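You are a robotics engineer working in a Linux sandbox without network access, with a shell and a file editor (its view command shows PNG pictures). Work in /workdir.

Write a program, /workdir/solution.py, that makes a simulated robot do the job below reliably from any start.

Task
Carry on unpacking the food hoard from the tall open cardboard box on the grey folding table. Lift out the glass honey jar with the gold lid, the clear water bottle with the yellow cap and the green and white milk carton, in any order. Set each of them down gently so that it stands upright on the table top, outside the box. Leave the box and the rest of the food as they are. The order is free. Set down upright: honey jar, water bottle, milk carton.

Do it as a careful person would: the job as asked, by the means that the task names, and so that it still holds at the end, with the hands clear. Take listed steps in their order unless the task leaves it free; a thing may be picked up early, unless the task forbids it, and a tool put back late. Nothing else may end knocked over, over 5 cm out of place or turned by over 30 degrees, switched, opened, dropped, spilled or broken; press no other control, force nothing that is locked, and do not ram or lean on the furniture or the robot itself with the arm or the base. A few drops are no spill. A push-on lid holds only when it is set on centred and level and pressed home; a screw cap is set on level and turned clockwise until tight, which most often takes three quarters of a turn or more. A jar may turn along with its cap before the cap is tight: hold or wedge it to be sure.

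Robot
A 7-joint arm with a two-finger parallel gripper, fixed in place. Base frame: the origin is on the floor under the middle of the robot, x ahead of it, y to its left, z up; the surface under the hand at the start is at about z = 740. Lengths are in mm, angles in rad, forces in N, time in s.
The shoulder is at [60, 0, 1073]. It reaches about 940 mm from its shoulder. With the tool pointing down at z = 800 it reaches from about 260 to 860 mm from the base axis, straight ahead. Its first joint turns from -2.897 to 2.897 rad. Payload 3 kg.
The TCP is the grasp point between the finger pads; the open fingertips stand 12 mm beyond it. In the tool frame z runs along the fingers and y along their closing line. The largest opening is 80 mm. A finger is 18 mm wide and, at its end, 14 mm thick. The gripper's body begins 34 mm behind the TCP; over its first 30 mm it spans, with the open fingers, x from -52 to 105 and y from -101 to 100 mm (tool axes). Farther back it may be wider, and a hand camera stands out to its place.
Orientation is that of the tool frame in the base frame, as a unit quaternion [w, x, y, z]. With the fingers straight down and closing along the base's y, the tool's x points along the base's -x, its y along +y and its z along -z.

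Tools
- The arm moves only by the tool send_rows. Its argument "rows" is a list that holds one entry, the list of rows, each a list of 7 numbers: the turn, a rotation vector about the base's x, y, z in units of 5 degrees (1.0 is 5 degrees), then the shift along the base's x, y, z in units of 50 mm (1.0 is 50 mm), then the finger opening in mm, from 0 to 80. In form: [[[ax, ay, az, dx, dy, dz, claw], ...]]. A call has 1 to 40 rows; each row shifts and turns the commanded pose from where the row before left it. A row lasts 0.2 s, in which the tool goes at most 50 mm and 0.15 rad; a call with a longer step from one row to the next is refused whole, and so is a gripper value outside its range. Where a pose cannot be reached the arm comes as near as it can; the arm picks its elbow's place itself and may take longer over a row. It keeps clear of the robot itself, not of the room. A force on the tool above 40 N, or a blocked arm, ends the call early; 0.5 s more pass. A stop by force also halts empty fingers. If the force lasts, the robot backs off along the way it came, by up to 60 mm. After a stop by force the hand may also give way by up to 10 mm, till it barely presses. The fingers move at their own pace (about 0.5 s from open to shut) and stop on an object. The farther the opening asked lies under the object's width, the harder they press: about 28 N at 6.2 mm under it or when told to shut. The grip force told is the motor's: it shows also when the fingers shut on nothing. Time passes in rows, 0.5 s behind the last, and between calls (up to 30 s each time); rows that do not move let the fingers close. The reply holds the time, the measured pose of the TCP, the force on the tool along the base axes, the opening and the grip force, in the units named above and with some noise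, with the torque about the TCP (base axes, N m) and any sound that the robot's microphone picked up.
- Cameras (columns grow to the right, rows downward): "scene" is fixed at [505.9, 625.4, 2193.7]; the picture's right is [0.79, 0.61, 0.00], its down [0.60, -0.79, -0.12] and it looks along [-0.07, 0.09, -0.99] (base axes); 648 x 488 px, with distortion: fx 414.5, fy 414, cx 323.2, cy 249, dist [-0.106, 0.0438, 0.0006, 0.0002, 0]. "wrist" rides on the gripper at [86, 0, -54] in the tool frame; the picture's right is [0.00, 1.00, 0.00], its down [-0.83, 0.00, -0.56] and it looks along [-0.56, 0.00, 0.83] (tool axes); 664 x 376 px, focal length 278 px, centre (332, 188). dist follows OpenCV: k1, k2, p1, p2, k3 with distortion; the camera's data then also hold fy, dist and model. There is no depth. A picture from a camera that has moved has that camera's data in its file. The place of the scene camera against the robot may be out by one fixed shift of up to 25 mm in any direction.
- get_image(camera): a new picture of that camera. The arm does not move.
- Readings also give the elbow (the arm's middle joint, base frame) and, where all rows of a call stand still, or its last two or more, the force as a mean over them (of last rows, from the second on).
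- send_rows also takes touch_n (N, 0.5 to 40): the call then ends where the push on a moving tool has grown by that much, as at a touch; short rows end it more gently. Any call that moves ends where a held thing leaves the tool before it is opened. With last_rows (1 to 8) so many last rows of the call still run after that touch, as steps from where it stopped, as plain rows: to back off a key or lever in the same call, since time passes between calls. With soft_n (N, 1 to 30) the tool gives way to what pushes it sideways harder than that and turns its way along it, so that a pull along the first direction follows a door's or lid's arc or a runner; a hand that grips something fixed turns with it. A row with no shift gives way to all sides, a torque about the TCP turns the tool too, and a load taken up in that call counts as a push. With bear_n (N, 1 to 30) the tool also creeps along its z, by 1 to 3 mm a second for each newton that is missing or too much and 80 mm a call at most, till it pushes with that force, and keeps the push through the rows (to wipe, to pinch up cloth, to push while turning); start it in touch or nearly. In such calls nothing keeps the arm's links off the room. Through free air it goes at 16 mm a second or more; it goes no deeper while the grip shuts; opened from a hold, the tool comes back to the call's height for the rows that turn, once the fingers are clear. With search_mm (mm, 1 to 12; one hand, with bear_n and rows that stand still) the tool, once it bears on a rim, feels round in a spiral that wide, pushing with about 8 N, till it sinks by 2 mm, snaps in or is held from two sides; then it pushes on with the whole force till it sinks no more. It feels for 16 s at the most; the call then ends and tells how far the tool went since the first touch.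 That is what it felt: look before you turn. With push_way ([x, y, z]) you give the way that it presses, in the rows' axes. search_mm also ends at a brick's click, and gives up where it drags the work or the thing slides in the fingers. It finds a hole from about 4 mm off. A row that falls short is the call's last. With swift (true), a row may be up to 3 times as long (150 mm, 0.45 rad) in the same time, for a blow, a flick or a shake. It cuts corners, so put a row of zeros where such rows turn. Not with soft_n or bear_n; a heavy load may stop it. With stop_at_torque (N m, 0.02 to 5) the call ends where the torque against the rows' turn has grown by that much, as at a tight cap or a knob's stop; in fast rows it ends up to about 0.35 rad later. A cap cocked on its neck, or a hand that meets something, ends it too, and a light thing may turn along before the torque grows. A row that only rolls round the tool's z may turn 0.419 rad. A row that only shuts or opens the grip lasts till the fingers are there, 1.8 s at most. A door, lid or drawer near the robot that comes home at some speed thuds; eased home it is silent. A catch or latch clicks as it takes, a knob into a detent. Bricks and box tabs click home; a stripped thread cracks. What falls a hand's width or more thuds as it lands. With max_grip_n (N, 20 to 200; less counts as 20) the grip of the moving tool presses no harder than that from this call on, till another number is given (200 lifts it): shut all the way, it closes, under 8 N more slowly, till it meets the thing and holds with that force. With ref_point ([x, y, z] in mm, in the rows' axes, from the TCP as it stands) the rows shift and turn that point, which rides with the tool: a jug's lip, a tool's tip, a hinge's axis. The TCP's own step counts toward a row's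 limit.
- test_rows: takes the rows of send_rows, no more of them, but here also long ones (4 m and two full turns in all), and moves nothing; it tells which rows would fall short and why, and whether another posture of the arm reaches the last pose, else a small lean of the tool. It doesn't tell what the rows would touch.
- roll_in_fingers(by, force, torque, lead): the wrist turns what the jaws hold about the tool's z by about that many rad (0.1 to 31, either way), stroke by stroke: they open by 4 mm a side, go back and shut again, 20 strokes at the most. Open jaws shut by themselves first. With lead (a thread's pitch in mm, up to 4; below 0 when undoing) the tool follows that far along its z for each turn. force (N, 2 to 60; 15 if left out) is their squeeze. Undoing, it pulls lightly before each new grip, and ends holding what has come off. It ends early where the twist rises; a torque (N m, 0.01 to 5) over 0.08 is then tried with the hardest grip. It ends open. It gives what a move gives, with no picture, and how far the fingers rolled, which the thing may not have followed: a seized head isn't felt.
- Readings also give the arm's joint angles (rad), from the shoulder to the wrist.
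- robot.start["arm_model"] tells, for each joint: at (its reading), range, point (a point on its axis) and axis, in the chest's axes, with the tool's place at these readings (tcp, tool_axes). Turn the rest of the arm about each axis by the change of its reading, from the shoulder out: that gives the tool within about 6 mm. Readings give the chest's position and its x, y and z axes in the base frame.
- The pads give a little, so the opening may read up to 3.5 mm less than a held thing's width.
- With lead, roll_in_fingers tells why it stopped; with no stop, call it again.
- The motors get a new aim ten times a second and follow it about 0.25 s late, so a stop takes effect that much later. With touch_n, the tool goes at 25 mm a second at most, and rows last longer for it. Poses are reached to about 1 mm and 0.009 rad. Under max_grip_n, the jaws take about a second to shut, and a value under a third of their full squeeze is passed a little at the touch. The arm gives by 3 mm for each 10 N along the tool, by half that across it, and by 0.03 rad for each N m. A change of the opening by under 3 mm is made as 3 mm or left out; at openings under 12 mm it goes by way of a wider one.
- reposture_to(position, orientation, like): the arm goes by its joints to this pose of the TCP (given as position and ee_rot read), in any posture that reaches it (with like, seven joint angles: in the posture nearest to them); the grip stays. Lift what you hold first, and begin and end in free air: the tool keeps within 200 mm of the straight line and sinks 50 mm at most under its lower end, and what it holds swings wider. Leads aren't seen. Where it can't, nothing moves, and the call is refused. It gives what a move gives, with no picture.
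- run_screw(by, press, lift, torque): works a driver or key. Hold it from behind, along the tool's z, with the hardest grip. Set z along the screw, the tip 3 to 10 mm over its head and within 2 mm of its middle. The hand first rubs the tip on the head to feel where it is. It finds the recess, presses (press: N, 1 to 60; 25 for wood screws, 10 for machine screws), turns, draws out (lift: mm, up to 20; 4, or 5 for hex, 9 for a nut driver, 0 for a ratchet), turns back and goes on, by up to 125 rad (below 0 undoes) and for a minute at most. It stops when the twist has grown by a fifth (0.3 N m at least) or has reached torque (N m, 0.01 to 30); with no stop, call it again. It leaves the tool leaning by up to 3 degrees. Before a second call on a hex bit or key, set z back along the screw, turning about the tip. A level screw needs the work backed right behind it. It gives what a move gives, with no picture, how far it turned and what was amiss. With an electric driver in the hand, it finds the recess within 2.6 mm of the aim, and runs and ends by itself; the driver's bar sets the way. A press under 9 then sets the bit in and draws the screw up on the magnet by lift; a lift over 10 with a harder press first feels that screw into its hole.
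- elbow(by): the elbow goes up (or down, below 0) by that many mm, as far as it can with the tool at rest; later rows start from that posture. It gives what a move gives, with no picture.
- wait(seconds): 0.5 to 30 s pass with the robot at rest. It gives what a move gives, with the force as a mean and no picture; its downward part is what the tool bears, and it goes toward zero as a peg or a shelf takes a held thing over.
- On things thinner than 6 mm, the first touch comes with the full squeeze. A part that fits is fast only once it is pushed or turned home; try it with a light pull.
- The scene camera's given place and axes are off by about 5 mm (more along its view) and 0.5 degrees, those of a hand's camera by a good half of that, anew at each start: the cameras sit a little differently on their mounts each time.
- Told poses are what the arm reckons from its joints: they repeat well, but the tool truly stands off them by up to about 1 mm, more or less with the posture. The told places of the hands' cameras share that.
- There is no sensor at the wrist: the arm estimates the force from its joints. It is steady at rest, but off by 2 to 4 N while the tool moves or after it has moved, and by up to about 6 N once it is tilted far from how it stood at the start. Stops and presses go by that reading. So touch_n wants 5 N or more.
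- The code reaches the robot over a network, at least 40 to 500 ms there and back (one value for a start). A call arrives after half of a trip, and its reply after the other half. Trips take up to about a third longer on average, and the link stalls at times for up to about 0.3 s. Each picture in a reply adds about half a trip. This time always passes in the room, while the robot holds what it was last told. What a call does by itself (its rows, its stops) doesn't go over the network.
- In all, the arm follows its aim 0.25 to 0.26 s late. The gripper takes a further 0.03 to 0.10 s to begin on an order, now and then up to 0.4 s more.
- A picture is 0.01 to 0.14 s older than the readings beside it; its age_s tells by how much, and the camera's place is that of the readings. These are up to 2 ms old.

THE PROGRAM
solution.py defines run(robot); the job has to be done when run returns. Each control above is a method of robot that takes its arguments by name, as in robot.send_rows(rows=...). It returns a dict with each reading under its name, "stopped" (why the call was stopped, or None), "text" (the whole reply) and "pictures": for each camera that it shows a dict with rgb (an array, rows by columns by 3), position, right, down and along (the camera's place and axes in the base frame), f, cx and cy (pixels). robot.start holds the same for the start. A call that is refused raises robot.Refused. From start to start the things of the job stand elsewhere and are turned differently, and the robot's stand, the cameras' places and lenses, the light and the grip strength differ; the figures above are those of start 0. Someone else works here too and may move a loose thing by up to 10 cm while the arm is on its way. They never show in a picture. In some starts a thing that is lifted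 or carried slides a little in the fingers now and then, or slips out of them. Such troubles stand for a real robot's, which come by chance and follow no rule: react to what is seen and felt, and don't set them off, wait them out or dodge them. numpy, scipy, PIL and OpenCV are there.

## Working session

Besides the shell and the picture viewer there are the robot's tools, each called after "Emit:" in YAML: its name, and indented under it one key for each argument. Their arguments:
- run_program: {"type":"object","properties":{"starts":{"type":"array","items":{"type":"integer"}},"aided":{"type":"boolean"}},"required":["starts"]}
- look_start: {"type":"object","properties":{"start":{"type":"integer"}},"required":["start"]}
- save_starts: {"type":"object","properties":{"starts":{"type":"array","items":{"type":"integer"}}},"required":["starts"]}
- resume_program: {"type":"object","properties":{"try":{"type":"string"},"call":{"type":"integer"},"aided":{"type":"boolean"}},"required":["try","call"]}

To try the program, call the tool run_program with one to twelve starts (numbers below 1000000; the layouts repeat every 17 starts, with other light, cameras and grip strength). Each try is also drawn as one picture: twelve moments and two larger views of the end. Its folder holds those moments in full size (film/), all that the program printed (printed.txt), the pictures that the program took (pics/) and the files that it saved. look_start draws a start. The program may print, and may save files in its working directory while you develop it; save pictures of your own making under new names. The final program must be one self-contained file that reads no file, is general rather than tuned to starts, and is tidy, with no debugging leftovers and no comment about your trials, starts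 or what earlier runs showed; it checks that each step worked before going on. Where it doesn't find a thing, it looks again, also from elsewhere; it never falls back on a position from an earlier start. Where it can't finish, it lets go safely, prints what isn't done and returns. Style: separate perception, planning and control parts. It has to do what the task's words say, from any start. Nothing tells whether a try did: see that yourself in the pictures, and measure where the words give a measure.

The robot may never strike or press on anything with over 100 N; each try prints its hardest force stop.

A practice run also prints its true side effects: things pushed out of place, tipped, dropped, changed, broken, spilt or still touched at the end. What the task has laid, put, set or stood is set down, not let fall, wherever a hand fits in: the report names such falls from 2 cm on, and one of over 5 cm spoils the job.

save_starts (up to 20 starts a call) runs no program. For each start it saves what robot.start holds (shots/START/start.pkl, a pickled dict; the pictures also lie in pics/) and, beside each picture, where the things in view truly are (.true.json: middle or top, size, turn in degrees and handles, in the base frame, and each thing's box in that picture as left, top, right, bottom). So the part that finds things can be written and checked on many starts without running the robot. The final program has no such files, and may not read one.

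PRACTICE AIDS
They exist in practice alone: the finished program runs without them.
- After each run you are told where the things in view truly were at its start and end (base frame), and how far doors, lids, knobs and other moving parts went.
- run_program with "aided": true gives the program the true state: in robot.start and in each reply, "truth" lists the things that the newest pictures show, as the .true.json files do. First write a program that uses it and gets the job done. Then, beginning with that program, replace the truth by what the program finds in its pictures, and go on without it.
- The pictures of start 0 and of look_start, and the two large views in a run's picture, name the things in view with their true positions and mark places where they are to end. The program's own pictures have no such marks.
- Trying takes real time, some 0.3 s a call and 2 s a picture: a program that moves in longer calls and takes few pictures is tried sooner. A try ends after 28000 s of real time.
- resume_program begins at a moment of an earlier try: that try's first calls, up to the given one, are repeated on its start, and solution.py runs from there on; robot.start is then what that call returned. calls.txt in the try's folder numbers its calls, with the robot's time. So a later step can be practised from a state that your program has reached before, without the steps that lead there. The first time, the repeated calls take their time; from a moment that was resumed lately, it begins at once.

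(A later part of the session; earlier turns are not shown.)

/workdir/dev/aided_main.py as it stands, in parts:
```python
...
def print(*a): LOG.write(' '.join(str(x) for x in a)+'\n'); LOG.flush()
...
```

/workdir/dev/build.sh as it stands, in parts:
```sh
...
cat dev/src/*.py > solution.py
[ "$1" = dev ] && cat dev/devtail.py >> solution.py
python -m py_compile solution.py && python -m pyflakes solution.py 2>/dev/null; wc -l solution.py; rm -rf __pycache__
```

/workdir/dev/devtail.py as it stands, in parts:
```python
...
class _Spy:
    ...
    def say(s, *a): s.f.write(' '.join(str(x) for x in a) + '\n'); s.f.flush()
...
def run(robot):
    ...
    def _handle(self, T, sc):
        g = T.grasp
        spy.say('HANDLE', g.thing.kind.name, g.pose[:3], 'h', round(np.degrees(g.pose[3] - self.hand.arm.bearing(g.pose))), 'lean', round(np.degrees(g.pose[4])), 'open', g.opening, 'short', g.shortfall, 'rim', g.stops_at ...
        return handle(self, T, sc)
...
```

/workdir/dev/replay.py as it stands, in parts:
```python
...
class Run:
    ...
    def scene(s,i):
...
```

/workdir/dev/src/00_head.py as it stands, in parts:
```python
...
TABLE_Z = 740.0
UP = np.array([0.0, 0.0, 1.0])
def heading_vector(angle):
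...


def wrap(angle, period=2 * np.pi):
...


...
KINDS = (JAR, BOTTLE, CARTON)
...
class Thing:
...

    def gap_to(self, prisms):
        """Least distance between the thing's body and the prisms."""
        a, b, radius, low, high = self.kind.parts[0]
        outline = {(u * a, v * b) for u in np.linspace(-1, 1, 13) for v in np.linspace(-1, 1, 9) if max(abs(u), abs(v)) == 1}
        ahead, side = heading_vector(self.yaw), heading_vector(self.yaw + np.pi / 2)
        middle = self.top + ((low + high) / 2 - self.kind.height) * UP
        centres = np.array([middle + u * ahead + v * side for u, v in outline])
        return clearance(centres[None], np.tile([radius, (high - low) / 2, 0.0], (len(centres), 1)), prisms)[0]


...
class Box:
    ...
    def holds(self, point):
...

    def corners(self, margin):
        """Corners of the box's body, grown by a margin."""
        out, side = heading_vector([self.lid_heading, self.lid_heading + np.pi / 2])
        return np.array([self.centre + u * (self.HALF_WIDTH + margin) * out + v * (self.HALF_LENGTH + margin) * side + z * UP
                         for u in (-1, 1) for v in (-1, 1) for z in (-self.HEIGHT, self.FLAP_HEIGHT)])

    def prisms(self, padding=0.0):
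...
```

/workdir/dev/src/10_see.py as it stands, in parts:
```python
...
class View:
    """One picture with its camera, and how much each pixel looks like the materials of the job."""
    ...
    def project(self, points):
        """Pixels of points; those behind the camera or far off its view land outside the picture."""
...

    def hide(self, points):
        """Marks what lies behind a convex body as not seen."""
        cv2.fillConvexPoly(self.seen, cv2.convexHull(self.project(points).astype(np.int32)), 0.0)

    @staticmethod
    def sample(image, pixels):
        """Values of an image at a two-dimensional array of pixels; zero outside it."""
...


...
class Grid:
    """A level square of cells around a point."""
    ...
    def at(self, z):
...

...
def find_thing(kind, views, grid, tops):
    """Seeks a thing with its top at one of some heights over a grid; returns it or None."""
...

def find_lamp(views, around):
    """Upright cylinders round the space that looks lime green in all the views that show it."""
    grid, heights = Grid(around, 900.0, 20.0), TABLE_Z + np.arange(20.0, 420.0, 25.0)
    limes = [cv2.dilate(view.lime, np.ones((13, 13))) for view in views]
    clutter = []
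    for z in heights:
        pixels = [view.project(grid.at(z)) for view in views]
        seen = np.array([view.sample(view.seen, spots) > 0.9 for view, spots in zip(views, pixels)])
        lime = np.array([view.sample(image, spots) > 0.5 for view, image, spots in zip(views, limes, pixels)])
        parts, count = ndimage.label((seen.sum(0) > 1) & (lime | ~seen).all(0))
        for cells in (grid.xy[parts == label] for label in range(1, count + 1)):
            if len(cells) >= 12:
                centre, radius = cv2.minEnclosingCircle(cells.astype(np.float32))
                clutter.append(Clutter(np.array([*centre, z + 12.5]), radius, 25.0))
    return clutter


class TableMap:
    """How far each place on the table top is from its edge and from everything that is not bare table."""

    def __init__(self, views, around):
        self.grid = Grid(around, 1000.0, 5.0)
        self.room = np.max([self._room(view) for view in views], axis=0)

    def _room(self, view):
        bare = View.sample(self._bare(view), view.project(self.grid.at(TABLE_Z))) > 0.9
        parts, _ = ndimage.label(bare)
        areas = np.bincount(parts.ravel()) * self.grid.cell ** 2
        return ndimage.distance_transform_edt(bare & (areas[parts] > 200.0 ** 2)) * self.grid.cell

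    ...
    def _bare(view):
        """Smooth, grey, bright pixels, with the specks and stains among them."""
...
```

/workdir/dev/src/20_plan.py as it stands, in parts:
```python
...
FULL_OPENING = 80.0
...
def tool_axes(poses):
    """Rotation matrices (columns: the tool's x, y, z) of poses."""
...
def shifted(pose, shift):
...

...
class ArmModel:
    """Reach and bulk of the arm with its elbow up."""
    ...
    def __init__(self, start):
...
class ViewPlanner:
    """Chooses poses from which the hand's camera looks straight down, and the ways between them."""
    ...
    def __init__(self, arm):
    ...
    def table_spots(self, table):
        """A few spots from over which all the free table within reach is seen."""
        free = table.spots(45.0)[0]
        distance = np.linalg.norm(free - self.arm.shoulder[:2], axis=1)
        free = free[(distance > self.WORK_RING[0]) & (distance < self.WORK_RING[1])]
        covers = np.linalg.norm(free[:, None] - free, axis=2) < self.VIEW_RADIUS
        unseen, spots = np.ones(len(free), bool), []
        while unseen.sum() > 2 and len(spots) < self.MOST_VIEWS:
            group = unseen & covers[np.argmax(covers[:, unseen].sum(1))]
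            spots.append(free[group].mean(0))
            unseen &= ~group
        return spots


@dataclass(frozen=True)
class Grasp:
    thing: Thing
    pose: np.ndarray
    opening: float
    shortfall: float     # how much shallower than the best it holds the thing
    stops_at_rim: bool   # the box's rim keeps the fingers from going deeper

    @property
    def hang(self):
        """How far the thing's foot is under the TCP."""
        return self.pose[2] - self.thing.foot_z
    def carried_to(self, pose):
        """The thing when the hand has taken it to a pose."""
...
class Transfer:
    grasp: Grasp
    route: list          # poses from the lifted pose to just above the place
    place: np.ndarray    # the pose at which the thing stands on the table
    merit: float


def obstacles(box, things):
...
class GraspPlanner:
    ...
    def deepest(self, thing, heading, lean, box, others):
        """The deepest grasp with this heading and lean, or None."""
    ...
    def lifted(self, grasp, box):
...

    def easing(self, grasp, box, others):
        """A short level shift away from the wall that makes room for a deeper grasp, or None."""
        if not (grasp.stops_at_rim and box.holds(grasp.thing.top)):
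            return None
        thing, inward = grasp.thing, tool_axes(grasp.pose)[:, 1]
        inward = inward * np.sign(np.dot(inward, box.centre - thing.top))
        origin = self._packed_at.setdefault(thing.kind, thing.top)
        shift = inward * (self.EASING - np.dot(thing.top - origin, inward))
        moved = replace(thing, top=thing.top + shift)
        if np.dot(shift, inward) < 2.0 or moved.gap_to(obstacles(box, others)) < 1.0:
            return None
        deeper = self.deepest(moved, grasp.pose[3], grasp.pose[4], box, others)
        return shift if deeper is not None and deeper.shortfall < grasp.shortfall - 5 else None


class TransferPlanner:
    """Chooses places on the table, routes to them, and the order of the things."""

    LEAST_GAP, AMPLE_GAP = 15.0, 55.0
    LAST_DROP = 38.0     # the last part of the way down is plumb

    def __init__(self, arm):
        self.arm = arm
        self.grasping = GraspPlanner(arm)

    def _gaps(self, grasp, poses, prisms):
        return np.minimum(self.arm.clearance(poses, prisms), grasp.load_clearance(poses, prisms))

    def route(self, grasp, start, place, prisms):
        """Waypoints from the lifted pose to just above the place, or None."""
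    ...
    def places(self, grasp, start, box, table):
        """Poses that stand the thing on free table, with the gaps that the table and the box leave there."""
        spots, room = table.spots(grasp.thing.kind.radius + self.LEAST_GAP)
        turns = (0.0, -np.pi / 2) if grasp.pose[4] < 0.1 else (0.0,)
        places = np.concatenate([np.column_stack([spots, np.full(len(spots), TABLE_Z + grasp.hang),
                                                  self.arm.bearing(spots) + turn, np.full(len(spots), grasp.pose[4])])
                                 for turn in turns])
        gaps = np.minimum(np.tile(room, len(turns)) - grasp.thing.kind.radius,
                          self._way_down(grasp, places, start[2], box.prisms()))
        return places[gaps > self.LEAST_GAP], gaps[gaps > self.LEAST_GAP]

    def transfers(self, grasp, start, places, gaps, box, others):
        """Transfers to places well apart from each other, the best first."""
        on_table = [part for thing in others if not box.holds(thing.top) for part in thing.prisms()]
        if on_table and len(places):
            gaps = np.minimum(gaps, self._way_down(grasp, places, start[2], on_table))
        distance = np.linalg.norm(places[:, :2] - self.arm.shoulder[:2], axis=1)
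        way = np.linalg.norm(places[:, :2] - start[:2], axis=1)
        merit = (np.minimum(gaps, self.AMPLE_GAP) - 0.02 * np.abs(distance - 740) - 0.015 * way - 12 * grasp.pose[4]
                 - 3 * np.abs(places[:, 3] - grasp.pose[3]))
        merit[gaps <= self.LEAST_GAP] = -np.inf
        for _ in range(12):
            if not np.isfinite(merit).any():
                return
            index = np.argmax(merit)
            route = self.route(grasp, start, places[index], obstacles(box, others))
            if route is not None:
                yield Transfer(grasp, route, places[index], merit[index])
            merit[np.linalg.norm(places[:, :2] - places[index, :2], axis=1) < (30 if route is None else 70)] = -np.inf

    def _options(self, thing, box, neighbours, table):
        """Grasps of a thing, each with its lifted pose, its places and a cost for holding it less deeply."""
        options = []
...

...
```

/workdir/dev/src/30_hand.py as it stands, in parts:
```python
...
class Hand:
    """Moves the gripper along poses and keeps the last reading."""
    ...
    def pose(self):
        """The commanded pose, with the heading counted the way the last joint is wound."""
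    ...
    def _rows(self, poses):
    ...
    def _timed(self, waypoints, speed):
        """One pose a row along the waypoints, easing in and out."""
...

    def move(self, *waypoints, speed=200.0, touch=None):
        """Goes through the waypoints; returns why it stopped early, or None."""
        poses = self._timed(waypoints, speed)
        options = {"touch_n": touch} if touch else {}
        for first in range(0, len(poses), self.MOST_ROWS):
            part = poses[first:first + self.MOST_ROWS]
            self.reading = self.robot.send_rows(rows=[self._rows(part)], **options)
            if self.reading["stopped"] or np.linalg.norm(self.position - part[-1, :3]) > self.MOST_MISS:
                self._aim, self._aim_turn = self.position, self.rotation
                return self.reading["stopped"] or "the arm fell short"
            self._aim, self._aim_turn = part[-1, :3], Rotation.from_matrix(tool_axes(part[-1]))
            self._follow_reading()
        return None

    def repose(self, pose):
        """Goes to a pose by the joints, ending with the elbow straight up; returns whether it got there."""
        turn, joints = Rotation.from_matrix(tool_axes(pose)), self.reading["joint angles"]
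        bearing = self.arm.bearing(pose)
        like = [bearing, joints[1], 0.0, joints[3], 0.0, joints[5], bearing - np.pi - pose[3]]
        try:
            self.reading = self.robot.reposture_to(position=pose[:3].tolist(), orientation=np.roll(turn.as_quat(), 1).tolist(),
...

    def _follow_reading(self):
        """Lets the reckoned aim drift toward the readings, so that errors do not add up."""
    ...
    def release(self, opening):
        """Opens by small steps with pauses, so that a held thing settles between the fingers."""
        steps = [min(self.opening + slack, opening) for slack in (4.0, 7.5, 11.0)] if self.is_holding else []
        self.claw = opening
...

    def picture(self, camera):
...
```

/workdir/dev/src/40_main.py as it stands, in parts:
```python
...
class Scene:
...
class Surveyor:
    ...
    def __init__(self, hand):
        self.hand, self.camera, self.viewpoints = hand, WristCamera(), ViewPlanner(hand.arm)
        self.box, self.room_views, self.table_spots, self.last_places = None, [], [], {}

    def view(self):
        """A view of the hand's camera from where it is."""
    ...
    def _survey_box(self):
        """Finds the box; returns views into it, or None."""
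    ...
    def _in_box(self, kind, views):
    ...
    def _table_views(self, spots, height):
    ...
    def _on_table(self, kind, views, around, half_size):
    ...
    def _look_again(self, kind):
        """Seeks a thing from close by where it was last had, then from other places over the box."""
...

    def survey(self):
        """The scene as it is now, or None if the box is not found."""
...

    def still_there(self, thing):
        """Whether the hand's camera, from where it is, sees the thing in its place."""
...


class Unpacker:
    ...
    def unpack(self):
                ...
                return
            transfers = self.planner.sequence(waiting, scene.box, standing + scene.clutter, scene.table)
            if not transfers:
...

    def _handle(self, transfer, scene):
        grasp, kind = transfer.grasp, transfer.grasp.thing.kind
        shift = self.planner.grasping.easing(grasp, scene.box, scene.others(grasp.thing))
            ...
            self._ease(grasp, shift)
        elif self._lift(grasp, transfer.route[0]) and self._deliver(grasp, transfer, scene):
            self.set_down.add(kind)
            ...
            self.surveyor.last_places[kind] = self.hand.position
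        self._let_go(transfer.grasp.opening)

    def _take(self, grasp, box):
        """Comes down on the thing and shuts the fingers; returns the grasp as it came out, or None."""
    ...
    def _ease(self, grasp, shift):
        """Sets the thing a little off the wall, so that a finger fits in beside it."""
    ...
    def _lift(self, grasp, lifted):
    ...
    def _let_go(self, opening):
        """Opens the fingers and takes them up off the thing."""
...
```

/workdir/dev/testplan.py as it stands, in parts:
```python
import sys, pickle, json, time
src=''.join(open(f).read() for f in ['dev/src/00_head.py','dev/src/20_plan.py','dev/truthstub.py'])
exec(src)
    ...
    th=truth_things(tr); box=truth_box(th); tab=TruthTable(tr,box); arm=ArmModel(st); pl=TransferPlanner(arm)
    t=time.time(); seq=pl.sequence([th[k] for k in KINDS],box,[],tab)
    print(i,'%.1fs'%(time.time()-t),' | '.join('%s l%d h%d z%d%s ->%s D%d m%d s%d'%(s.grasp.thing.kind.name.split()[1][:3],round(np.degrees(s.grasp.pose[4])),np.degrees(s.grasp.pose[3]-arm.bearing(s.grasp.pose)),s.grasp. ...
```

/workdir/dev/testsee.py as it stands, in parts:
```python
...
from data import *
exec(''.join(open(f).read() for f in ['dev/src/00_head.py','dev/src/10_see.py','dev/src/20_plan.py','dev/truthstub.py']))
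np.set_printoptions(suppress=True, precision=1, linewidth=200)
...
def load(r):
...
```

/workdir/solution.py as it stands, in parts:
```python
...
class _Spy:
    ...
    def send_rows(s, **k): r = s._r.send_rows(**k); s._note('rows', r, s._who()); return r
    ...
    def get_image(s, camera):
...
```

```bash
cd /workdir; python - <<'E'
p='dev/src/00_head.py'; s=open(p).read()
s=s.replace('''    def gap_to(self, prisms):''','''    def corners(self, margin):
        """Corners of a body that encloses the thing with a margin."""
        ring = (self.kind.radius + margin) * heading_vector(np.linspace(0, 2 * np.pi, 12, endpoint=False))
        return np.concatenate([self.top + ring, self.top + ring - self.kind.height * UP])

    def gap_to(self, prisms):''')
open(p,'w').write(s)

p='dev/src/10_see.py'; s=open(p).read()
s=s.replace('''    def hide(self, points):
        """Marks what lies behind a convex body as not seen."""
        cv2.fillConvexPoly(self.seen, cv2.convexHull(self.project(points).astype(np.int32)), 0.0)
''','''    def silhouette(self, points):
        """One where a convex body covers the picture, else zero."""
        return cv2.fillConvexPoly(np.zeros_like(self.seen), cv2.convexHull(self.project(points).astype(np.int32)), 1.0)

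    def hide(self, points):
        """Marks what lies behind a convex body as not seen."""
        self.seen *= 1.0 - self.silhouette(points)
''')
a=s.index('    def __init__(self, views, around):\n        self.grid = Grid(around, 1000.0'); b=s.index('        parts, _ = ndimage.label(bare)')
s=s[:a]+'''    def __init__(self, views, standing=(), earlier=None):
        """The known things that stand on the table leave it as bare as an earlier map found it."""
        self.grid = Grid(np.zeros(2), 1200.0, 5.0)
        was_bare = earlier is not None and earlier.room > 0
        self.room = np.max([self._room(view, standing, was_bare) for view in views], axis=0)

    def _room(self, view, standing, was_bare):
        pixels = view.project(self.grid.at(TABLE_Z))
        bare = View.sample(self._bare(view), pixels) > 0.9
        for thing in standing:
            bare |= was_bare & (View.sample(view.silhouette(thing.corners(20.0)), pixels) > 0)
'''+s[b:]
s=s.replace('''def find_lamp(views, around):''','''def find_lamp(views):''').replace('Grid(around, 900.0, 20.0), TABLE_Z','Grid(np.zeros(2), 1300.0, 20.0), TABLE_Z')
open(p,'w').write(s)

p='dev/src/20_plan.py'; s=open(p).read()
s=s.replace('''        return spots


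@dataclass(frozen=True)
class Grasp:''','''        return spots

    def side_spot(self, clutter, box):
        """A spot beyond the nearest clutter, from which its depth shows; None if all of it is out of reach."""
        distances = [np.linalg.norm(part.top[:2] - self.arm.shoulder[:2]) - part.radius for part in clutter]
        if min(distances, default=np.inf) > self.WORK_RING[1] + 100.0:
            return None
        bearing = self.arm.bearing(np.mean([part.top for part in clutter], axis=0))
        bearing += 0.3 * np.sign(wrap(bearing - self.arm.bearing(box.centre)))
        return (self.arm.shoulder + self.WORK_RING[1] * heading_vector(np.clip(bearing, -2.6, 2.6)))[:2]


@dataclass(frozen=True)
class Grasp:''')
s=s.replace('''    place: np.ndarray    # the pose at which the thing stands on the table
    merit: float
''','''    place: np.ndarray    # the pose at which the thing stands on the table
    merit: float
    easing: tuple = None  # a grasp and a shift with which the thing has first to be set off the wall
''')
a=s.index('    def easing(self, grasp, box, others):'); b=s.index('class TransferPlanner:')
s=s[:a]+'''    def easing(self, thing, box, others):
        """A grasp and a short level shift away from the wall that makes room for a deeper grasp, or None."""
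        grasp = next(self.grasps(thing, box, others), None) if box.holds(thing.top) else None
        if grasp is None or not grasp.stops_at_rim:
            return None
        inward = tool_axes(grasp.pose)[:, 1]
        inward = inward * np.sign(np.dot(inward, box.centre - thing.top))
        origin = self._packed_at.setdefault(thing.kind, thing.top)
        shift = inward * (self.EASING - np.dot(thing.top - origin, inward))
        moved = replace(thing, top=thing.top + shift)
        if np.dot(shift, inward) < 2.0 or moved.gap_to(obstacles(box, others)) < 1.0:
            return None
        deeper = self.deepest(moved, grasp.pose[3], grasp.pose[4], box, others)
        return (grasp, shift) if deeper is not None and deeper.shortfall < grasp.shortfall - 5 else None


'''+s[b:]
s=s.replace("turns = (0.0, -np.pi / 2) if grasp.pose[4] < 0.1 else (0.0,)","turns = np.radians([0, -45, -90, -180] if grasp.pose[4] < 0.2 else [0])")
a=s.index('    def _options(self')
s=s[:a]+'''    def _options(self, thing, box, neighbours, table, may_ease):
        """The easing of a thing, if any, and its grasps after that, each with its lifted pose and its places."""
        easing = self.grasping.easing(thing, box, neighbours) if may_ease else None
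        if easing is not None:
            thing = replace(thing, top=thing.top + easing[1])
        grasps = list(itertools.islice(self.grasping.grasps(thing, box, neighbours), 0, 5, 2))
        starts = [self.grasping.lifted(grasp, box) for grasp in grasps]
        return easing, [(grasp, start, *self.places(grasp, start, box, table)) for grasp, start in zip(grasps, starts)]

    def _choice(self, easing, options, box, others, count):
        """The best transfers among all the grasps of a thing, to places well apart from each other."""
        found = [replace(transfer, merit=transfer.merit - 1.5 * transfer.grasp.shortfall, easing=easing)
                 for option in options for transfer in itertools.islice(self.transfers(*option, box, others), count)]
        chosen = []
        for transfer in sorted(found, key=lambda option: -option.merit):
            if all(np.linalg.norm(transfer.place[:2] - other.place[:2]) >= self.APART for other in chosen):
                chosen.append(transfer)
        return chosen[:count]

    def sequence(self, waiting, box, standing, table, may_ease):
        """Transfers for as many of the waiting things as can be had, with deep grasps and ample gaps."""
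        known = {}

        def rank(steps):
            merits = [step.merit for step in steps]
            return len(steps), sum(merits) + min(merits, default=0.0)

        def extend(waiting, placed, width):
            plans = [[]]
            for thing in waiting:
                rest = [other for other in waiting if other is not thing]
                key = (thing.kind, *(other.kind for other in rest))
                if key not in known:
                    known[key] = self._options(thing, box, rest + standing, table, may_ease)
                for transfer in self._choice(*known[key], box, rest + standing + placed, width if rest else 1):
                    stood = transfer.grasp.carried_to(transfer.place)
                    plans.append([transfer] + extend(rest, placed + [stood], width // 2))
            return max(plans, key=rank)

        steps = extend(waiting, [], 3)
        is_cramped = len(steps) < len(waiting) or min(step.merit for step in steps) < self.LEAST_GAP + 10.0
        return extend(waiting, [], 7) if is_cramped else steps
'''
s=s.replace("    LAST_DROP = 38.0     # the last part of the way down is plumb\n","    LAST_DROP = 38.0     # the last part of the way down is plumb\n    APART = 60.0         # places nearer to each other than this are not told apart\n")
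s=s.replace("(30 if route is None else 70)","(self.APART / 2 if route is None else self.APART)")
open(p,'w').write(s)

p='dev/src/40_main.py'; s=open(p).read()
a=s.index('    def survey(self):'); b=s.index('    def still_there')
s=s[:a]+'''    def _survey_table(self):
        """Views of all the table within reach; the first time, chooses where to take them from."""
        if self.table_spots:
            return self._table_views(self.table_spots, self.HIGH)
        self.room_views.append(View(self.hand.picture("scene")))
        self.table_spots = self.viewpoints.table_spots(TableMap(self.room_views))
        views = self._table_views(self.table_spots, self.HIGH)
        side_spot = self.viewpoints.side_spot(find_lamp(views + self.room_views[:1]), self.box)
        if side_spot is not None:
            self.table_spots.append(side_spot)
            views += self._table_views([side_spot], self.HIGH)
        return views

    def survey(self):
        """The scene as it is now, or None if the box is not found."""
        if self.box is None and self._survey_box() is None:
            return None
        table_views = self._survey_table()
        box_views = self._survey_box()
        if box_views is None:
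            return None
        things = [self._in_box(kind, box_views) or self._on_table(kind, table_views, self.box.centre, 900.0)
                  or self._look_again(kind) for kind in KINDS]
        things = [thing for thing in things if thing is not None]
        self.last_places.update({thing.kind: thing.top for thing in things})
        self.table = TableMap(table_views, [thing for thing in things if not self.box.holds(thing.top)], self.table)
        return Scene(self.box, self.table, things, find_lamp(table_views + self.room_views[:1]))

'''+s[b:]
s=s.replace("self.box, self.room_views, self.table_spots, self.last_places = None, [], [], {}","self.box, self.table = None, None\n        self.room_views, self.table_spots, self.last_places = [], [], {}")
s=s.replace("self.planner.sequence(waiting, scene.box, standing + scene.clutter, scene.table)","self.planner.sequence(waiting, scene.box, standing + scene.clutter, scene.table,\n                                              may_ease=self.easings < self.MOST_EASINGS)")
a=s.index('        grasp, kind = transfer.grasp, transfer.grasp.thing.kind'); b=s.index('        elif self._lift(')
s=s[:a]+'''        planned, shift = transfer.easing or (transfer.grasp, None)
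        grasp, kind = self._take(planned, scene.box), planned.thing.kind
        if grasp is None:
            print(f"The {kind.name} was not gripped; looking again.")
        elif shift is not None:
            self.easings += 1
            self._ease(grasp, shift)
'''+s[b:]
s=s.replace("self._let_go(transfer.grasp.opening)","self._let_go(planned.opening)")
open(p,'w').write(s)

p='dev/devtail.py'; s=open(p).read()
s=s.replace("        g = T.grasp\n","        g = T.easing[0] if T.easing else T.grasp\n").replace("spy.say('HANDLE', g.thing","spy.say('HANDLE' + ('-EASE' if T.easing else ''), g.thing")
open(p,'w').write(s)
E
sed -i 's/box,\[\],tab)/box,[],tab,True)/' dev/testplan.py; sed -i "s/'R' if s.grasp.stops_at_rim else ''/'E' if s.easing else ''/" dev/testplan.py; python dev/testplan.py
cat > /tmp/p.py <<'E'
import sys; sys.path.insert(0,'dev')
from replay import *
for r in sys.argv[1:]:
  R=Run(r)
  sv=[R.view(e) for e in R.L if e['cam']=='scene']
  for i in (0,):
    box,bv,tv=R.scene(i); t0=time.time(); tm=TableMap(tv)
    things=[find_thing(k,bv,Grid(box.centre,200.,3.),box.centre[2]+np.arange(-30,70,8.)) for k in KINDS]
    lamp=find_lamp(tv+sv[:1]); print('%.1fs'%(time.time()-t0), ViewPlanner(R.arm).side_spot(lamp,box))
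    P=TransferPlanner(R.arm); t0=time.time()
    S=P.sequence(things,box,lamp,tm,True)
    print(r,'%.1fs'%(time.time()-t0),[(T.grasp.thing.kind.name[-6:],round(np.degrees(T.grasp.pose[4])),T.place[:2].round().tolist(),round(np.degrees(T.place[3]-R.arm.bearing(T.place))),round(T.merit)) for T in S])
E
python /tmp/p.py runs/018_start20 runs/013_start3 runs/013_start4 runs/018_start21
```

```text
0 5.0s jar l0 h-14 z1035 ->[280 640] D676 m49 s0 | bot l5 h-30 z1049 ->[400 720] D796 m46 s0 | car l0 h13 z1030E ->[180 740] D749 m43 s1
1 2.7s jar l25 h0 z1041 ->[400 740] D814 m32 s7 | bot l45 h0 z1054 ->[320 640] D690 m28 s5 | car l35 h11 z1032E ->[440 280] D472 m30 s4
2 4.5s jar l5 h-15 z1034 ->[-360  620] D748 m48 s0 | bot l20 h-15 z1052 ->[-280  740] D814 m36 s3 | car l10 h7 z1031E ->[-260  520] D610 m38 s3
3 4.9s jar l25 h0 z1041 ->[-300 -700] D787 m28 s7 | bot l30 h0 z1049 ->[-100 -860] D874 m30 s0 | car l0 h-106 z1030E ->[  20 -780] D781 m20 s1
4 3.1s jar l0 h14 z1035 ->[100 700] D701 m37 s0 | bot l15 h15 z1049 ->[220 780] D796 m44 s0 | car l0 h0 z1030E ->[ 60 580] D580 m34 s1
5 2.8s jar l0 h14 z1035 ->[ 60 560] D560 m43 s0 | bot l15 h15 z1049 ->[260 780] D805 m41 s0 | car l0 h0 z1030E ->[160 660] D667 m32 s1
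6 2.1s jar l30 h0 z1041 ->[320 700] D746 m32 s7 | bot l45 h0 z1054 ->[200 720] D733 m27 s5 | car l35 h8 z1032E ->[400 340] D480 m31 s4
7 3.1s jar l0 h-29 z1035 ->[160 720] D726 m49 s0 | bot l15 h0 z1050 ->[280 780] D810 m41 s1 | car l5 h3 z1030E ->[120 600] D602 m33 s2
8 3.7s jar l0 h-29 z1035 ->[160 740] D746 m49 s0 | bot l5 h0 z1049 ->[120 620] D622 m44 s0 | car l10 h3 z1031E ->[300 780] D816 m38 s3
9 4.3s bot l20 h0 z1051 ->[380 680] D751 m40 s2 | jar l0 h0 z1035 ->[220 720] D737 m48 s0 | car l25 h13 z1030E ->[260 580] D613 m35 s2
10 4.7s jar l0 h-29 z1035 ->[680 380] D727 m49 s0 | bot l0 h0 z1050 ->[780 300] D780 m47 s0 | car l0 h8 z1030E ->[520 380] D596 m43 s1
11 6.5s bot l5 h0 z1049 ->[200 720] D733 m46 s0 | jar l0 h0 z1035 ->[160 560] D568 m45 s0 | car l0 h10 z1030E ->[360 720] D780 m45 s1
12 6.1s jar l0 h-29 z1035 ->[680 400] D737 m49 s0 | bot l0 h-29 z1050 ->[760 300] D761 m47 s0 | car l0 h7 z1030E ->[520 380] D596 m43 s1
13 5.5s bot l0 h-14 z1050 ->[380 680] D751 m49 s0 | car l0 h15 z1030E ->[240 720] D742 m44 s1 | jar l0 h0 z1035 ->[180 540] D553 m45 s0
14 4.7s jar l0 h-14 z1035 ->[280 700] D733 m49 s0 | bot l15 h-30 z1050 ->[420 720] D804 m40 s1 | car l5 h13 z1030E ->[260 560] D594 m40 s2
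15 3.9s jar l15 h0 z1039 ->[-280  600] D689 m37 s5 | bot l30 h0 z1052 ->[-320  720] D814 m34 s3 | car l20 h7 z1029E ->[-380  520] D681 m37 s1
16 4.4s jar l15 h0 z1039 ->[220 720] D737 m37 s5 | bot l30 h0 z1052 ->[340 780] D828 m34 s3 | car l20 h8 z1029E ->[180 560] D572 m36 s1
1.1s [-446.8 -743.6]
runs/018_start20 7.4s [('ey jar', 25, [0.0, -660.0], 0, 13), ('bottle', 10, [-320.0, -700.0], 0, 10), ('carton', 0, [0.0, -780.0], -90, 22)]
0.9s [-446.3 -743.9]
runs/013_start3 6.0s [('ey jar', 25, [0.0, -660.0], 0, 13), ('bottle', 10, [-320.0, -720.0], 0, 5), ('carton', 0, [0.0, -780.0], -90, 22)]
0.9s None
runs/013_start4 3.5s [('bottle', 5, [120.0, 680.0], -45, 46), ('ey jar', 0, [20.0, 560.0], 0, 40), ('carton', 10, [260.0, 780.0], -45, 33)]
1.0s None
runs/018_start21 3.6s [('bottle', 5, [240.0, 780.0], 0, 46), ('carton', 0, [100.0, 660.0], -45, 45), ('ey jar', 10, [80.0, 500.0], -45, 30)]
```

```bash
cd /workdir; cat > dev/slides.py <<'E'
import re,sys,glob
for r in sorted(sum([glob.glob(p) for p in sys.argv[1:]],[])):
    blocks=re.split(r'(?m)^(?=HANDLE)',open(r+'/log.txt').read())[1:]
    for b in blocks:
        h=b.split('\n')[0]; name=h.split()[2][:3]
        rows=[(l.split()[1],float(re.search(r' o (\S+)',l)[1]),re.search(name+r' rel \[([^\]]*)\] foot (\d+) tilt (\d+)',l)) for l in b.split('\n')[1:] if ' rows ' in l and 'survey' not in l]
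        rows=[(w,o,[int(x) for x in m[1].split()],int(m[3])) for w,o,m in rows if m]
        take=[x for x in rows if x[0]=='take']; low=[x for x in rows if x[0]=='deliver/lower']; go=[x for x in rows if x[0]=='let_go']
        if not (take and low): continue
        slide=take[-1][2][2]-low[-1][2][2]; mt=max(x[3] for x in rows)
        if slide>2 or mt>2 or (go and max(abs(v) for v in go[-1][2][:2])>7):
            print(r[5:],name,re.search(r'lean \d+',h)[0],re.search(r'short \S+',h)[0],'open',[x[1] for x in rows if x[0] in('lift','deliver')],'z',[x[2][2] for x in rows if x[0] in('lift','deliver')],'slide',slide,'tilt',[x[3] for x in rows[3:]],'end',go[-1][2][:2] if go else None)
E
python dev/slides.py 'runs/01[368]_*'
```

```text
013_start13 car lean 0 short 1.0 open [59.2, 59.2, 59.2] z [-90, -96, -96] slide 20 tilt [0, 0, 0, 0, 1, 1, 0, 0] end [0, -4]
013_start2 car lean 20 short 1.0 open [59.0, 59.0, 59.0] z [-85, -88, -88] slide 15 tilt [0, 0, 3, 2, 1, 1, 0, 0] end [-4, 4]
013_start3 jar lean 25 short 7.0 open [57.8, 57.8, 57.8] z [-42, -42, -42] slide 9 tilt [0, 0, 0, 0, 0, 0, 0, 0] end [1, -1]
013_start6 jar lean 25 short 7.0 open [58.7, 58.5, 58.4] z [-37, -37, -37] slide 7 tilt [0, 1, 1, 1, 1, 1, 0, 0] end [1, 8]
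013_start6 car lean 35 short 4.0 open [59.4, 59.4, 59.4] z [-77, -79, -82] slide 4 tilt [0, 0, 0, 1, 1, 0, 0] end [-2, 0]
013_start8 bot lean 5 short 0.0 open [26.3, 26.2, 26.2] z [-91, -90, -90] slide -1 tilt [0, 0, 1, 1, 1, 3, 0] end [-19, 8]
016_start12 bot lean 10 short 1.0 open [26.6, 25.9, 25.6] z [-90, -90, -91] slide 0 tilt [1, 4, 4, 6, 6, 6, 1] end [16, -31]
016_start14 bot lean 15 short 1.0 open [27.1, 26.8, 26.8] z [-91, -90, -90] slide -1 tilt [0, 2, 2, 2, 2, 0, 0] end [2, 9]
016_start15 jar lean 15 short 5.0 open [66.0, 66.0, 66.0] z [-31, -30, -30] slide 2 tilt [0, 5, 5, 5, 5, 0, 0] end [3, 1]
016_start16 jar lean 15 short 5.0 open [59.1, 59.0, 59.0] z [-38, -38, -39] slide 10 tilt [0, 1, 1, 1, 0, 1, 0, 0] end [1, 5]
016_start18 jar lean 25 short 7.0 open [58.1, 58.1, 58.1] z [-40, -40, -40] slide 8 tilt [0, 0, 1, 0, 0, 0, 0, 0] end [3, 5]
016_start9 bot lean 20 short 2.0 open [30.7, 30.7, 30.0] z [-92, -91, -91] slide 0 tilt [0, 0, 0, 2, 2, 1, 0] end [11, 0]
018_start20 jar lean 25 short 7.0 open [58.1, 58.1, 58.1] z [-40, -41, -40] slide 11 tilt [0, 0, 0, 0, 0, 0, 0, 0] end [1, -1]
018_start23 jar lean 30 short 7.0 open [58.1, 58.1, 58.1] z [-38, -38, -38] slide 8 tilt [0, 0, 0, 0, 0, 0, 0, 0] end [4, 7]
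018_start24 jar lean 0 short 0.0 open [68.4, 68.4, 58.8, 58.8, 58.8] z [-24, -24, -42, -42, -42] slide 18 tilt [0, 0, 0, 6, 6, 6, 6, 6, 0, 0] end [6, 0]
```

```bash
cd /workdir; grep -A10 "HANDLE water" runs/016_start12/log.txt | cut -c1-170;  grep -A12 "HANDLE honey" runs/018_start24/log.txt | cut -c1-170; grep -h -A8 "HANDLE water" runs/01[368]_*/log.txt | grep -E "HANDLE|lower" | awk '/HANDLE/{l=$0; sub(/.* lean /,"",l); split(l,a," "); lean=a[1]; sh=a[5]} /lower/{o=$0; sub(/.* o /,"",o); split(o,b," "); t=$0; sub(/.*tilt /,"",t); split(t,c," "); print lean, sh, b[1], c[1]}' | sort -n | tr '\n' ';'
```

```text
HANDLE water bottle [ 675.3  -24.4 1051.2] h 0 lean 10 open 42.0 short 1.0 rim False place [810.1 296.5 938. ] merit 44
  45 take rows t81 [674.9, -24.2, 1120.8] o 41.9 g 0.1 F [-1.3, 1.1, 0.1] q3 -0.0  bot rel [   0   -2 -161] foot 853 tilt 0 
  47 take rows t82 [674.8, -24.2, 1098.7] o 41.9 g 0.0 F [-0.7, 0.5, 0.3] q3 -0.0  bot rel [   0   -2 -139] foot 853 tilt 0 
  48 take rows t87 [674.9, -24.2, 1050.8] o 41.9 g 0.1 F [0.0, 0.8, 1.0] q3 -0.0  bot rel [  0  -2 -91] foot 853 tilt 0 
  49 take rows t88 [674.5, -24.9, 1050.7] o 26.2 g 42.2 F [-0.4, 0.7, 0.4] q3 -0.0  bot rel [  2  -1 -91] foot 853 tilt 1 
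  50 lift rows t90 [674.9, -24.6, 1062.4] o 26.6 g 38.3 F [-0.3, 0.0, -3.7] q3 -0.0  bot rel [  6   0 -90] foot 864 tilt 4 
  51 lift rows t93 [674.2, -24.8, 1261.3] o 25.9 g 42.0 F [0.2, -0.2, -6.3] q3 0.0  bot rel [  6  -1 -90] foot 1063 tilt 4 
  52 deliver rows t98 [810.5, 296.9, 975.7] o 25.6 g 40.3 F [-0.5, 0.1, -5.7] q3 0.2  bot rel [  8   2 -91] foot 776 tilt 6 
  53 deliver/lower rows t102 [810.4, 296.5, 939.0] o 25.6 g 39.9 F [-0.7, 0.2, -1.6] q3 0.2  bot rel [  9   2 -91] foot 739 tilt 6 stopped in row 20: the force on the too
  54 let_go rows t106 [810.8, 296.2, 938.2] o 41.6 g 0.1 F [-0.3, 0.0, -0.5] q3 0.2  bot rel [ 12  -1 -90] foot 739 tilt 6 
  55 let_go rows t108 [810.6, 296.6, 1009.1] o 41.6 g 0.0 F [-0.2, 1.5, 0.2] q3 0.2  bot rel [  16  -31 -162] foot 740 tilt 1 
HANDLE honey jar [ 470.5  597.8 1035.6] h -30 lean 0 open 80.0 short 0.0 rim False place [160.4 720.5 812. ] merit 48
  19 take rows t35 [471.2, 597.3, 1106.0] o 80.0 g 0.0 F [-0.4, 0.7, 0.9] q3 0.1  jar rel [  0   0 -95] foot 963 tilt 0 
  21 take rows t36 [471.2, 597.4, 1083.9] o 80.0 g 0.0 F [-0.3, 0.5, 2.8] q3 0.1  jar rel [  0   0 -73] foot 963 tilt 0 
  22 take rows t41 [471.1, 597.7, 1035.7] o 80.0 g 0.0 F [-0.9, 0.6, -1.2] q3 0.1  jar rel [  0  -1 -25] foot 963 tilt 0 
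  23 take rows t43 [471.0, 597.8, 1035.6] o 68.4 g 39.1 F [-1.0, 0.7, -1.0] q3 0.1  jar rel [  0  -1 -25] foot 963 tilt 0 
  24 lift rows t44 [471.0, 597.3, 1047.1] o 68.4 g 38.7 F [0.4, -0.1, -4.6] q3 0.1  jar rel [  0   0 -24] foot 975 tilt 0 
  25 lift rows t46 [470.6, 597.4, 1137.4] o 68.4 g 38.9 F [0.0, -0.2, -5.8] q3 0.1  jar rel [ -1   0 -24] foot 1065 tilt 0 
  26 deliver rows t51 [160.8, 720.1, 1020.2] o 58.8 g 38.1 F [0.3, -0.8, -4.9] q3 0.1  jar rel [  2   0 -42] foot 926 tilt 6 stopped in row 17: the held thing left the to
  27 deliver rows t55 [470.1, 597.3, 1137.0] o 58.8 g 38.6 F [-2.4, -0.4, -4.2] q3 0.1  jar rel [  2   1 -42] foot 1042 tilt 6 
  28 deliver rows t61 [139.8, 620.6, 850.0] o 58.8 g 38.9 F [0.0, 1.3, -5.6] q3 0.2  jar rel [  2  -1 -42] foot 756 tilt 6 
  29 deliver/lower rows t64 [139.9, 620.7, 832.6] o 58.8 g 38.1 F [-1.2, 0.1, -1.1] q3 0.2  jar rel [  2   0 -43] foot 738 tilt 6 stopped in row 11: the force on the tool
  30 deliver/lower rows t65 [140.2, 620.6, 832.6] o 58.8 g 38.6 F [-0.5, 0.1, -2.0] q3 0.2  jar rel [  2  -1 -43] foot 738 tilt 6 stopped in row 4: the force on the tool 
  31 let_go rows t69 [139.4, 619.9, 832.9] o 80.0 g 0.1 F [1.4, 1.7, 1.4] q3 0.2  jar rel [  7   0 -45] foot 740 tilt 0 
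0 0.0 25.2 1;0 0.0 25.3 0;5 0.0 25.4 1;5 0.0 25.7 1;5 0.0 25.8 2;5 0.0 25.9 0;5 0.0 26.0 0;5 0.0 26.2 1;5 0.0 26.4 0;10 0.0 25.9 1;10 0.0 26.5 0;10 1.0 25.6 6;10 1.0 26.0 0;10 1.0 26.6 1;15 1.0 26.4 1;15 1.0 26.6 2;15 1.0 30.0 1;15 1.0 30.4 1;20 2.0 29.9 1;20 2.0 30.0 2;20 2.0 30.1 1;20 2.0 30.7 1;30 3.0 30.3 0;30 3.0 30.4 1;45 5.0 30.2 0;45 5.0 30.3 1;45 5.0 30.5 1;
```

```bash
cd /workdir; python - <<'E'
p='dev/src/30_hand.py'; s=open(p).read()
a=s.index('    def move(self'); b=s.index('    def repose(')
s=s[:a]+'''    def move(self, *waypoints, speed=200.0, touch=None):
        """Goes through the waypoints; returns why it stopped early, or None."""
        poses = self._timed(waypoints, speed)
        options = {"touch_n": touch} if touch else {}
        while len(poses):
            part, poses = poses[:self.MOST_ROWS], poses[self.MOST_ROWS:]
            self.reading = self.robot.send_rows(rows=[self._rows(part)], **options)
            stopped, misses = self.reading["stopped"], np.linalg.norm(part[:, :3] - self.position, axis=1)
            if not stopped and misses[-1] < self.MOST_MISS:
                self._aim, self._aim_turn = part[-1, :3], Rotation.from_matrix(tool_axes(part[-1]))
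                self._follow_reading()
                continue
            self._aim, self._aim_turn = self.position, self.rotation
            has_only_slid = stopped and "left the tool" in stopped and self.is_holding
            if not has_only_slid:
                return stopped or "the arm fell short"
            poses = self._timed([*part[min(np.argmin(misses) + 1, len(part) - 1):], *poses], speed)
        return None

'''+s[b:]
s=s.replace("for slack in (4.0, 7.5, 11.0)] if self.is_holding else []","for slack in (4.0, 7.5, 11.0, 17.0, 28.0)] if self.is_holding else []")
open(p,'w').write(s)
p='dev/src/40_main.py'; s=open(p).read()
s=s.replace("self._let_go(planned.opening)","self._let_go(planned.opening if scene.box.holds(self.hand.position) else FULL_OPENING)")
open(p,'w').write(s)
E
cat > dev/exphead.py <<'E'

import pickle
class Exp:
    def __init__(s, robot):
        np.set_printoptions(suppress=True, precision=1, linewidth=200)
        s.r = robot; s.arm = ArmModel(pickle.load(open('/workdir/shots/0/start.pkl', 'rb'))); s.h = Hand(robot, s.arm); s.known = {}
        s.h.claw = 0.0 if robot.start['gripper_force'] > 5 else robot.start['opening']
    def truth(s, name, pic=True):
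        T = s.r.get_image(camera='wrist')['truth'] + s.r.get_image(camera='scene')['truth'] if pic else s.h.reading['truth']
        t = [t for t in T if name in t['name']]
        if not t: return None
        t = t[0]; c = np.array(t['centre'], float)
        lids = [np.array(l['centre'], float) for l in T if l['name'] == 'lid']
        want = {'jar': 44, 'bottle': 104, 'carton': 100}[name]
        lids = [l for l in lids if abs(np.linalg.norm(l - c) - want) < 5]
        return c, t['tilt'], (lids[0] if lids else None)
    def show(s, tag, name):
        r = s.h.reading; t = s.truth(name, False)
        print(tag, r['position'], 'o', r['opening'], 'g', r['gripper_force'], 'F', r['wrist_force'], 'T', r['wrist_torque'], None if t is None else (t[0] - s.h.position, t[1]), (r['stopped'] or '')[:50])
    def claw(s, o, n=4):
        s.h.claw = o; s.h.reading = s.r.send_rows(rows=[[[0, 0, 0, 0, 0, 0, o]] * n])
E
cat > dev/exp.sh <<'E'
#!/bin/bash
cd /workdir; cat dev/src/00_head.py dev/src/10_see.py dev/src/20_plan.py dev/src/30_hand.py dev/exphead.py - > solution.py
E
chmod +x dev/exp.sh; dev/exp.sh <<'E'
def run(robot):
    e=Exp(robot); h=e.h
    c,tilt,lid=e.truth('jar'); d=(lid-c)*[1,1,0]; d/=np.linalg.norm(d); print(c,tilt,lid,d,h.pose)
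    b=e.arm.bearing(lid); hd=np.arctan2(-d[1],-d[0]); hd=b-2.3+wrap(hd-b+2.3)
    g=np.array([*(lid+3*UP+1*d),hd,0]); print(g, np.degrees(hd-b))
    h.move(shifted(g,350*UP)); h.move(shifted(g,60*UP)); h.move(g,speed=15,touch=7); e.show('at','jar')
    e.claw(62); e.claw(56.5); e.show('grip','jar')
    R=92
    for th in (20,45,70,90):
        p=shifted(g,R*np.sin(np.radians(th))*UP*1.15-d*R*(1-np.cos(np.radians(th))))
        h.move(p,speed=30); e.show('arc %d'%th,'jar')
    h.move(shifted(p,20*UP),speed=30); e.show('up','jar')
E
```

```text
(no output)
```

Emit:
resume_program:
  try: "011_start0"
  call: 93
  aided: true

```text
start 0: the program ran to its end; ended at 222 s after 13 calls; force stops 0; side effects: honey/cap is still touched; honey was dropped, not set down; honey jar was let fall 28 cm into its place; picture: runs/019_start0/film.png
truly, at the start (base frame, mm): honey jar middle [519.0, 479.0, 1011.0], turned -135.0 degrees; folding table top [555.0, 774.0, 740.0], turned -135.0 degrees; water bottle middle [616.0, 410.0, 960.0], turned -135.0 degrees; long life milk carton middle [636.0, 333.0, 955.0], turned -135.0 degrees; tuck flap middle [408.0, 278.0, 1047.0], turned to 3.0 degrees (shut 0.0, open 90.0); cardboard box lid middle [464.0, 325.0, 1029.0], turned to 180.1 degrees (shut 0.0, open 180.0); lid middle [519.0, 479.0, 1056.0], turned -135.0 degrees; lid middle [616.0, 410.0, 1063.0], turned -135.0 degrees; lid middle [636.0, 333.0, 1054.0], turned -135.0 degrees; can of kidney beans middle [523.0, 484.0, 908.0], turned -25.0 degrees
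truly, at the end (base frame, mm): honey jar middle [248.0, 610.0, 850.0], turned -114.0 degrees; folding table top [555.0, 774.0, 740.0], turned -135.0 degrees; water bottle middle [340.0, 707.0, 846.0], turned -68.0 degrees; long life milk carton middle [636.0, 333.0, 955.0], turned -135.0 degrees; lid middle [248.0, 609.0, 894.0], turned -114.0 degrees; lid middle [340.0, 707.0, 950.0], turned -68.0 degrees; can of kidney beans middle [523.0, 484.0, 908.0], turned -25.0 degrees; can of kidney beans middle [523.0, 484.0, 798.0], turned -95.0 degrees; trail meal pouch middle [556.0, 434.0, 838.0], turned -135.0 degrees; tall cardboard box middle [569.0, 421.0, 885.0], turned -135.0 degrees; cardboard box lid middle [464.0, 325.0, 1028.0], turned to 180.2 degrees (shut 0.0, open 180.0); tuck flap middle [408.0, 278.0, 1047.0], turned to 3.0 degrees (shut 0.0, open 90.0); locking tab middle [631.0, 481.0, 1001.0], turned to -0.0 degrees (shut 0.0, open 90.0); locking tongue middle [639.0, 489.0, 1017.0], turned to -6.0 degrees (shut 0.0, open 60.0); can of tomatoes middle [616.0, 410.0, 798.0], turned -135.0 degrees
truly, parts that move: tuck flap turns from 0 (shut) to 90 (open) degrees: 3 at the start, 3 to 3 on the way, 3 at the end; cardboard box lid turns from 0 (shut) to 180 (open) degrees: 180.1 at the start, 180.1 to 180.2 on the way, 180.2 at the end; locking tongue turns from 0 (shut) to 60 (open) degrees: -6 at the start, -6 to -6 on the way, -6 at the end; locking tab turns from 0 (shut) to 90 (open) degrees: -0 at the start, -0 to -0 on the way, -0 at the end
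[293. 599. 775.] 90 [337. 589. 775.] [ 1.  -0.2  0. ] [ 189.2  620.5 1128.4    1.4    0. ]
[338.  588.8 778.   -3.4   0. ] -257.62141858490577
at [338.2, 588.6, 777.8] o 79.7 g 0.1 F [0.9, 0.6, 2.5] T [0.04, 0.11, -0.15] (array([-45.2,  10.4,  -2.8]), 90) 
grip [338.0, 588.5, 778.0] o 58.3 g 8.0 F [1.3, -2.4, 1.7] T [0.15, -0.02, -0.05] (array([-45. ,  10.5,  -3. ]), 90) 
arc 20 [331.8, 590.0, 813.7] o 58.3 g 9.1 F [0.3, -0.9, -2.7] T [0.13, -0.18, -0.16] (array([-41.8,  10. , -23.7]), 65) 
arc 45 [310.9, 595.0, 852.4] o 58.3 g 9.2 F [-0.4, -2.9, -4.6] T [0.44, -0.02, -0.06] (array([ -0.9,   0. , -53.4]), 1) 
arc 70 [279.3, 601.7, 877.4] o 58.3 g 8.0 F [-1.4, -1.5, -6.2] T [0.05, -0.21, -0.18] (array([ -0.3,   0.3, -53.4]), 1) 
arc 90 [248.2, 609.4, 884.2] o 58.3 g 8.1 F [-0.7, -2.3, -4.5] T [0.45, -0.06, -0.03] (array([ -0.2,  -0.4, -54.2]), 1) 
up [248.6, 609.0, 903.6] o 58.3 g 8.4 F [-1.0, -1.3, -2.9] T [0.18, -0.16, -0.17] (array([ -0.6,   1. , -53.6]), 1)
```

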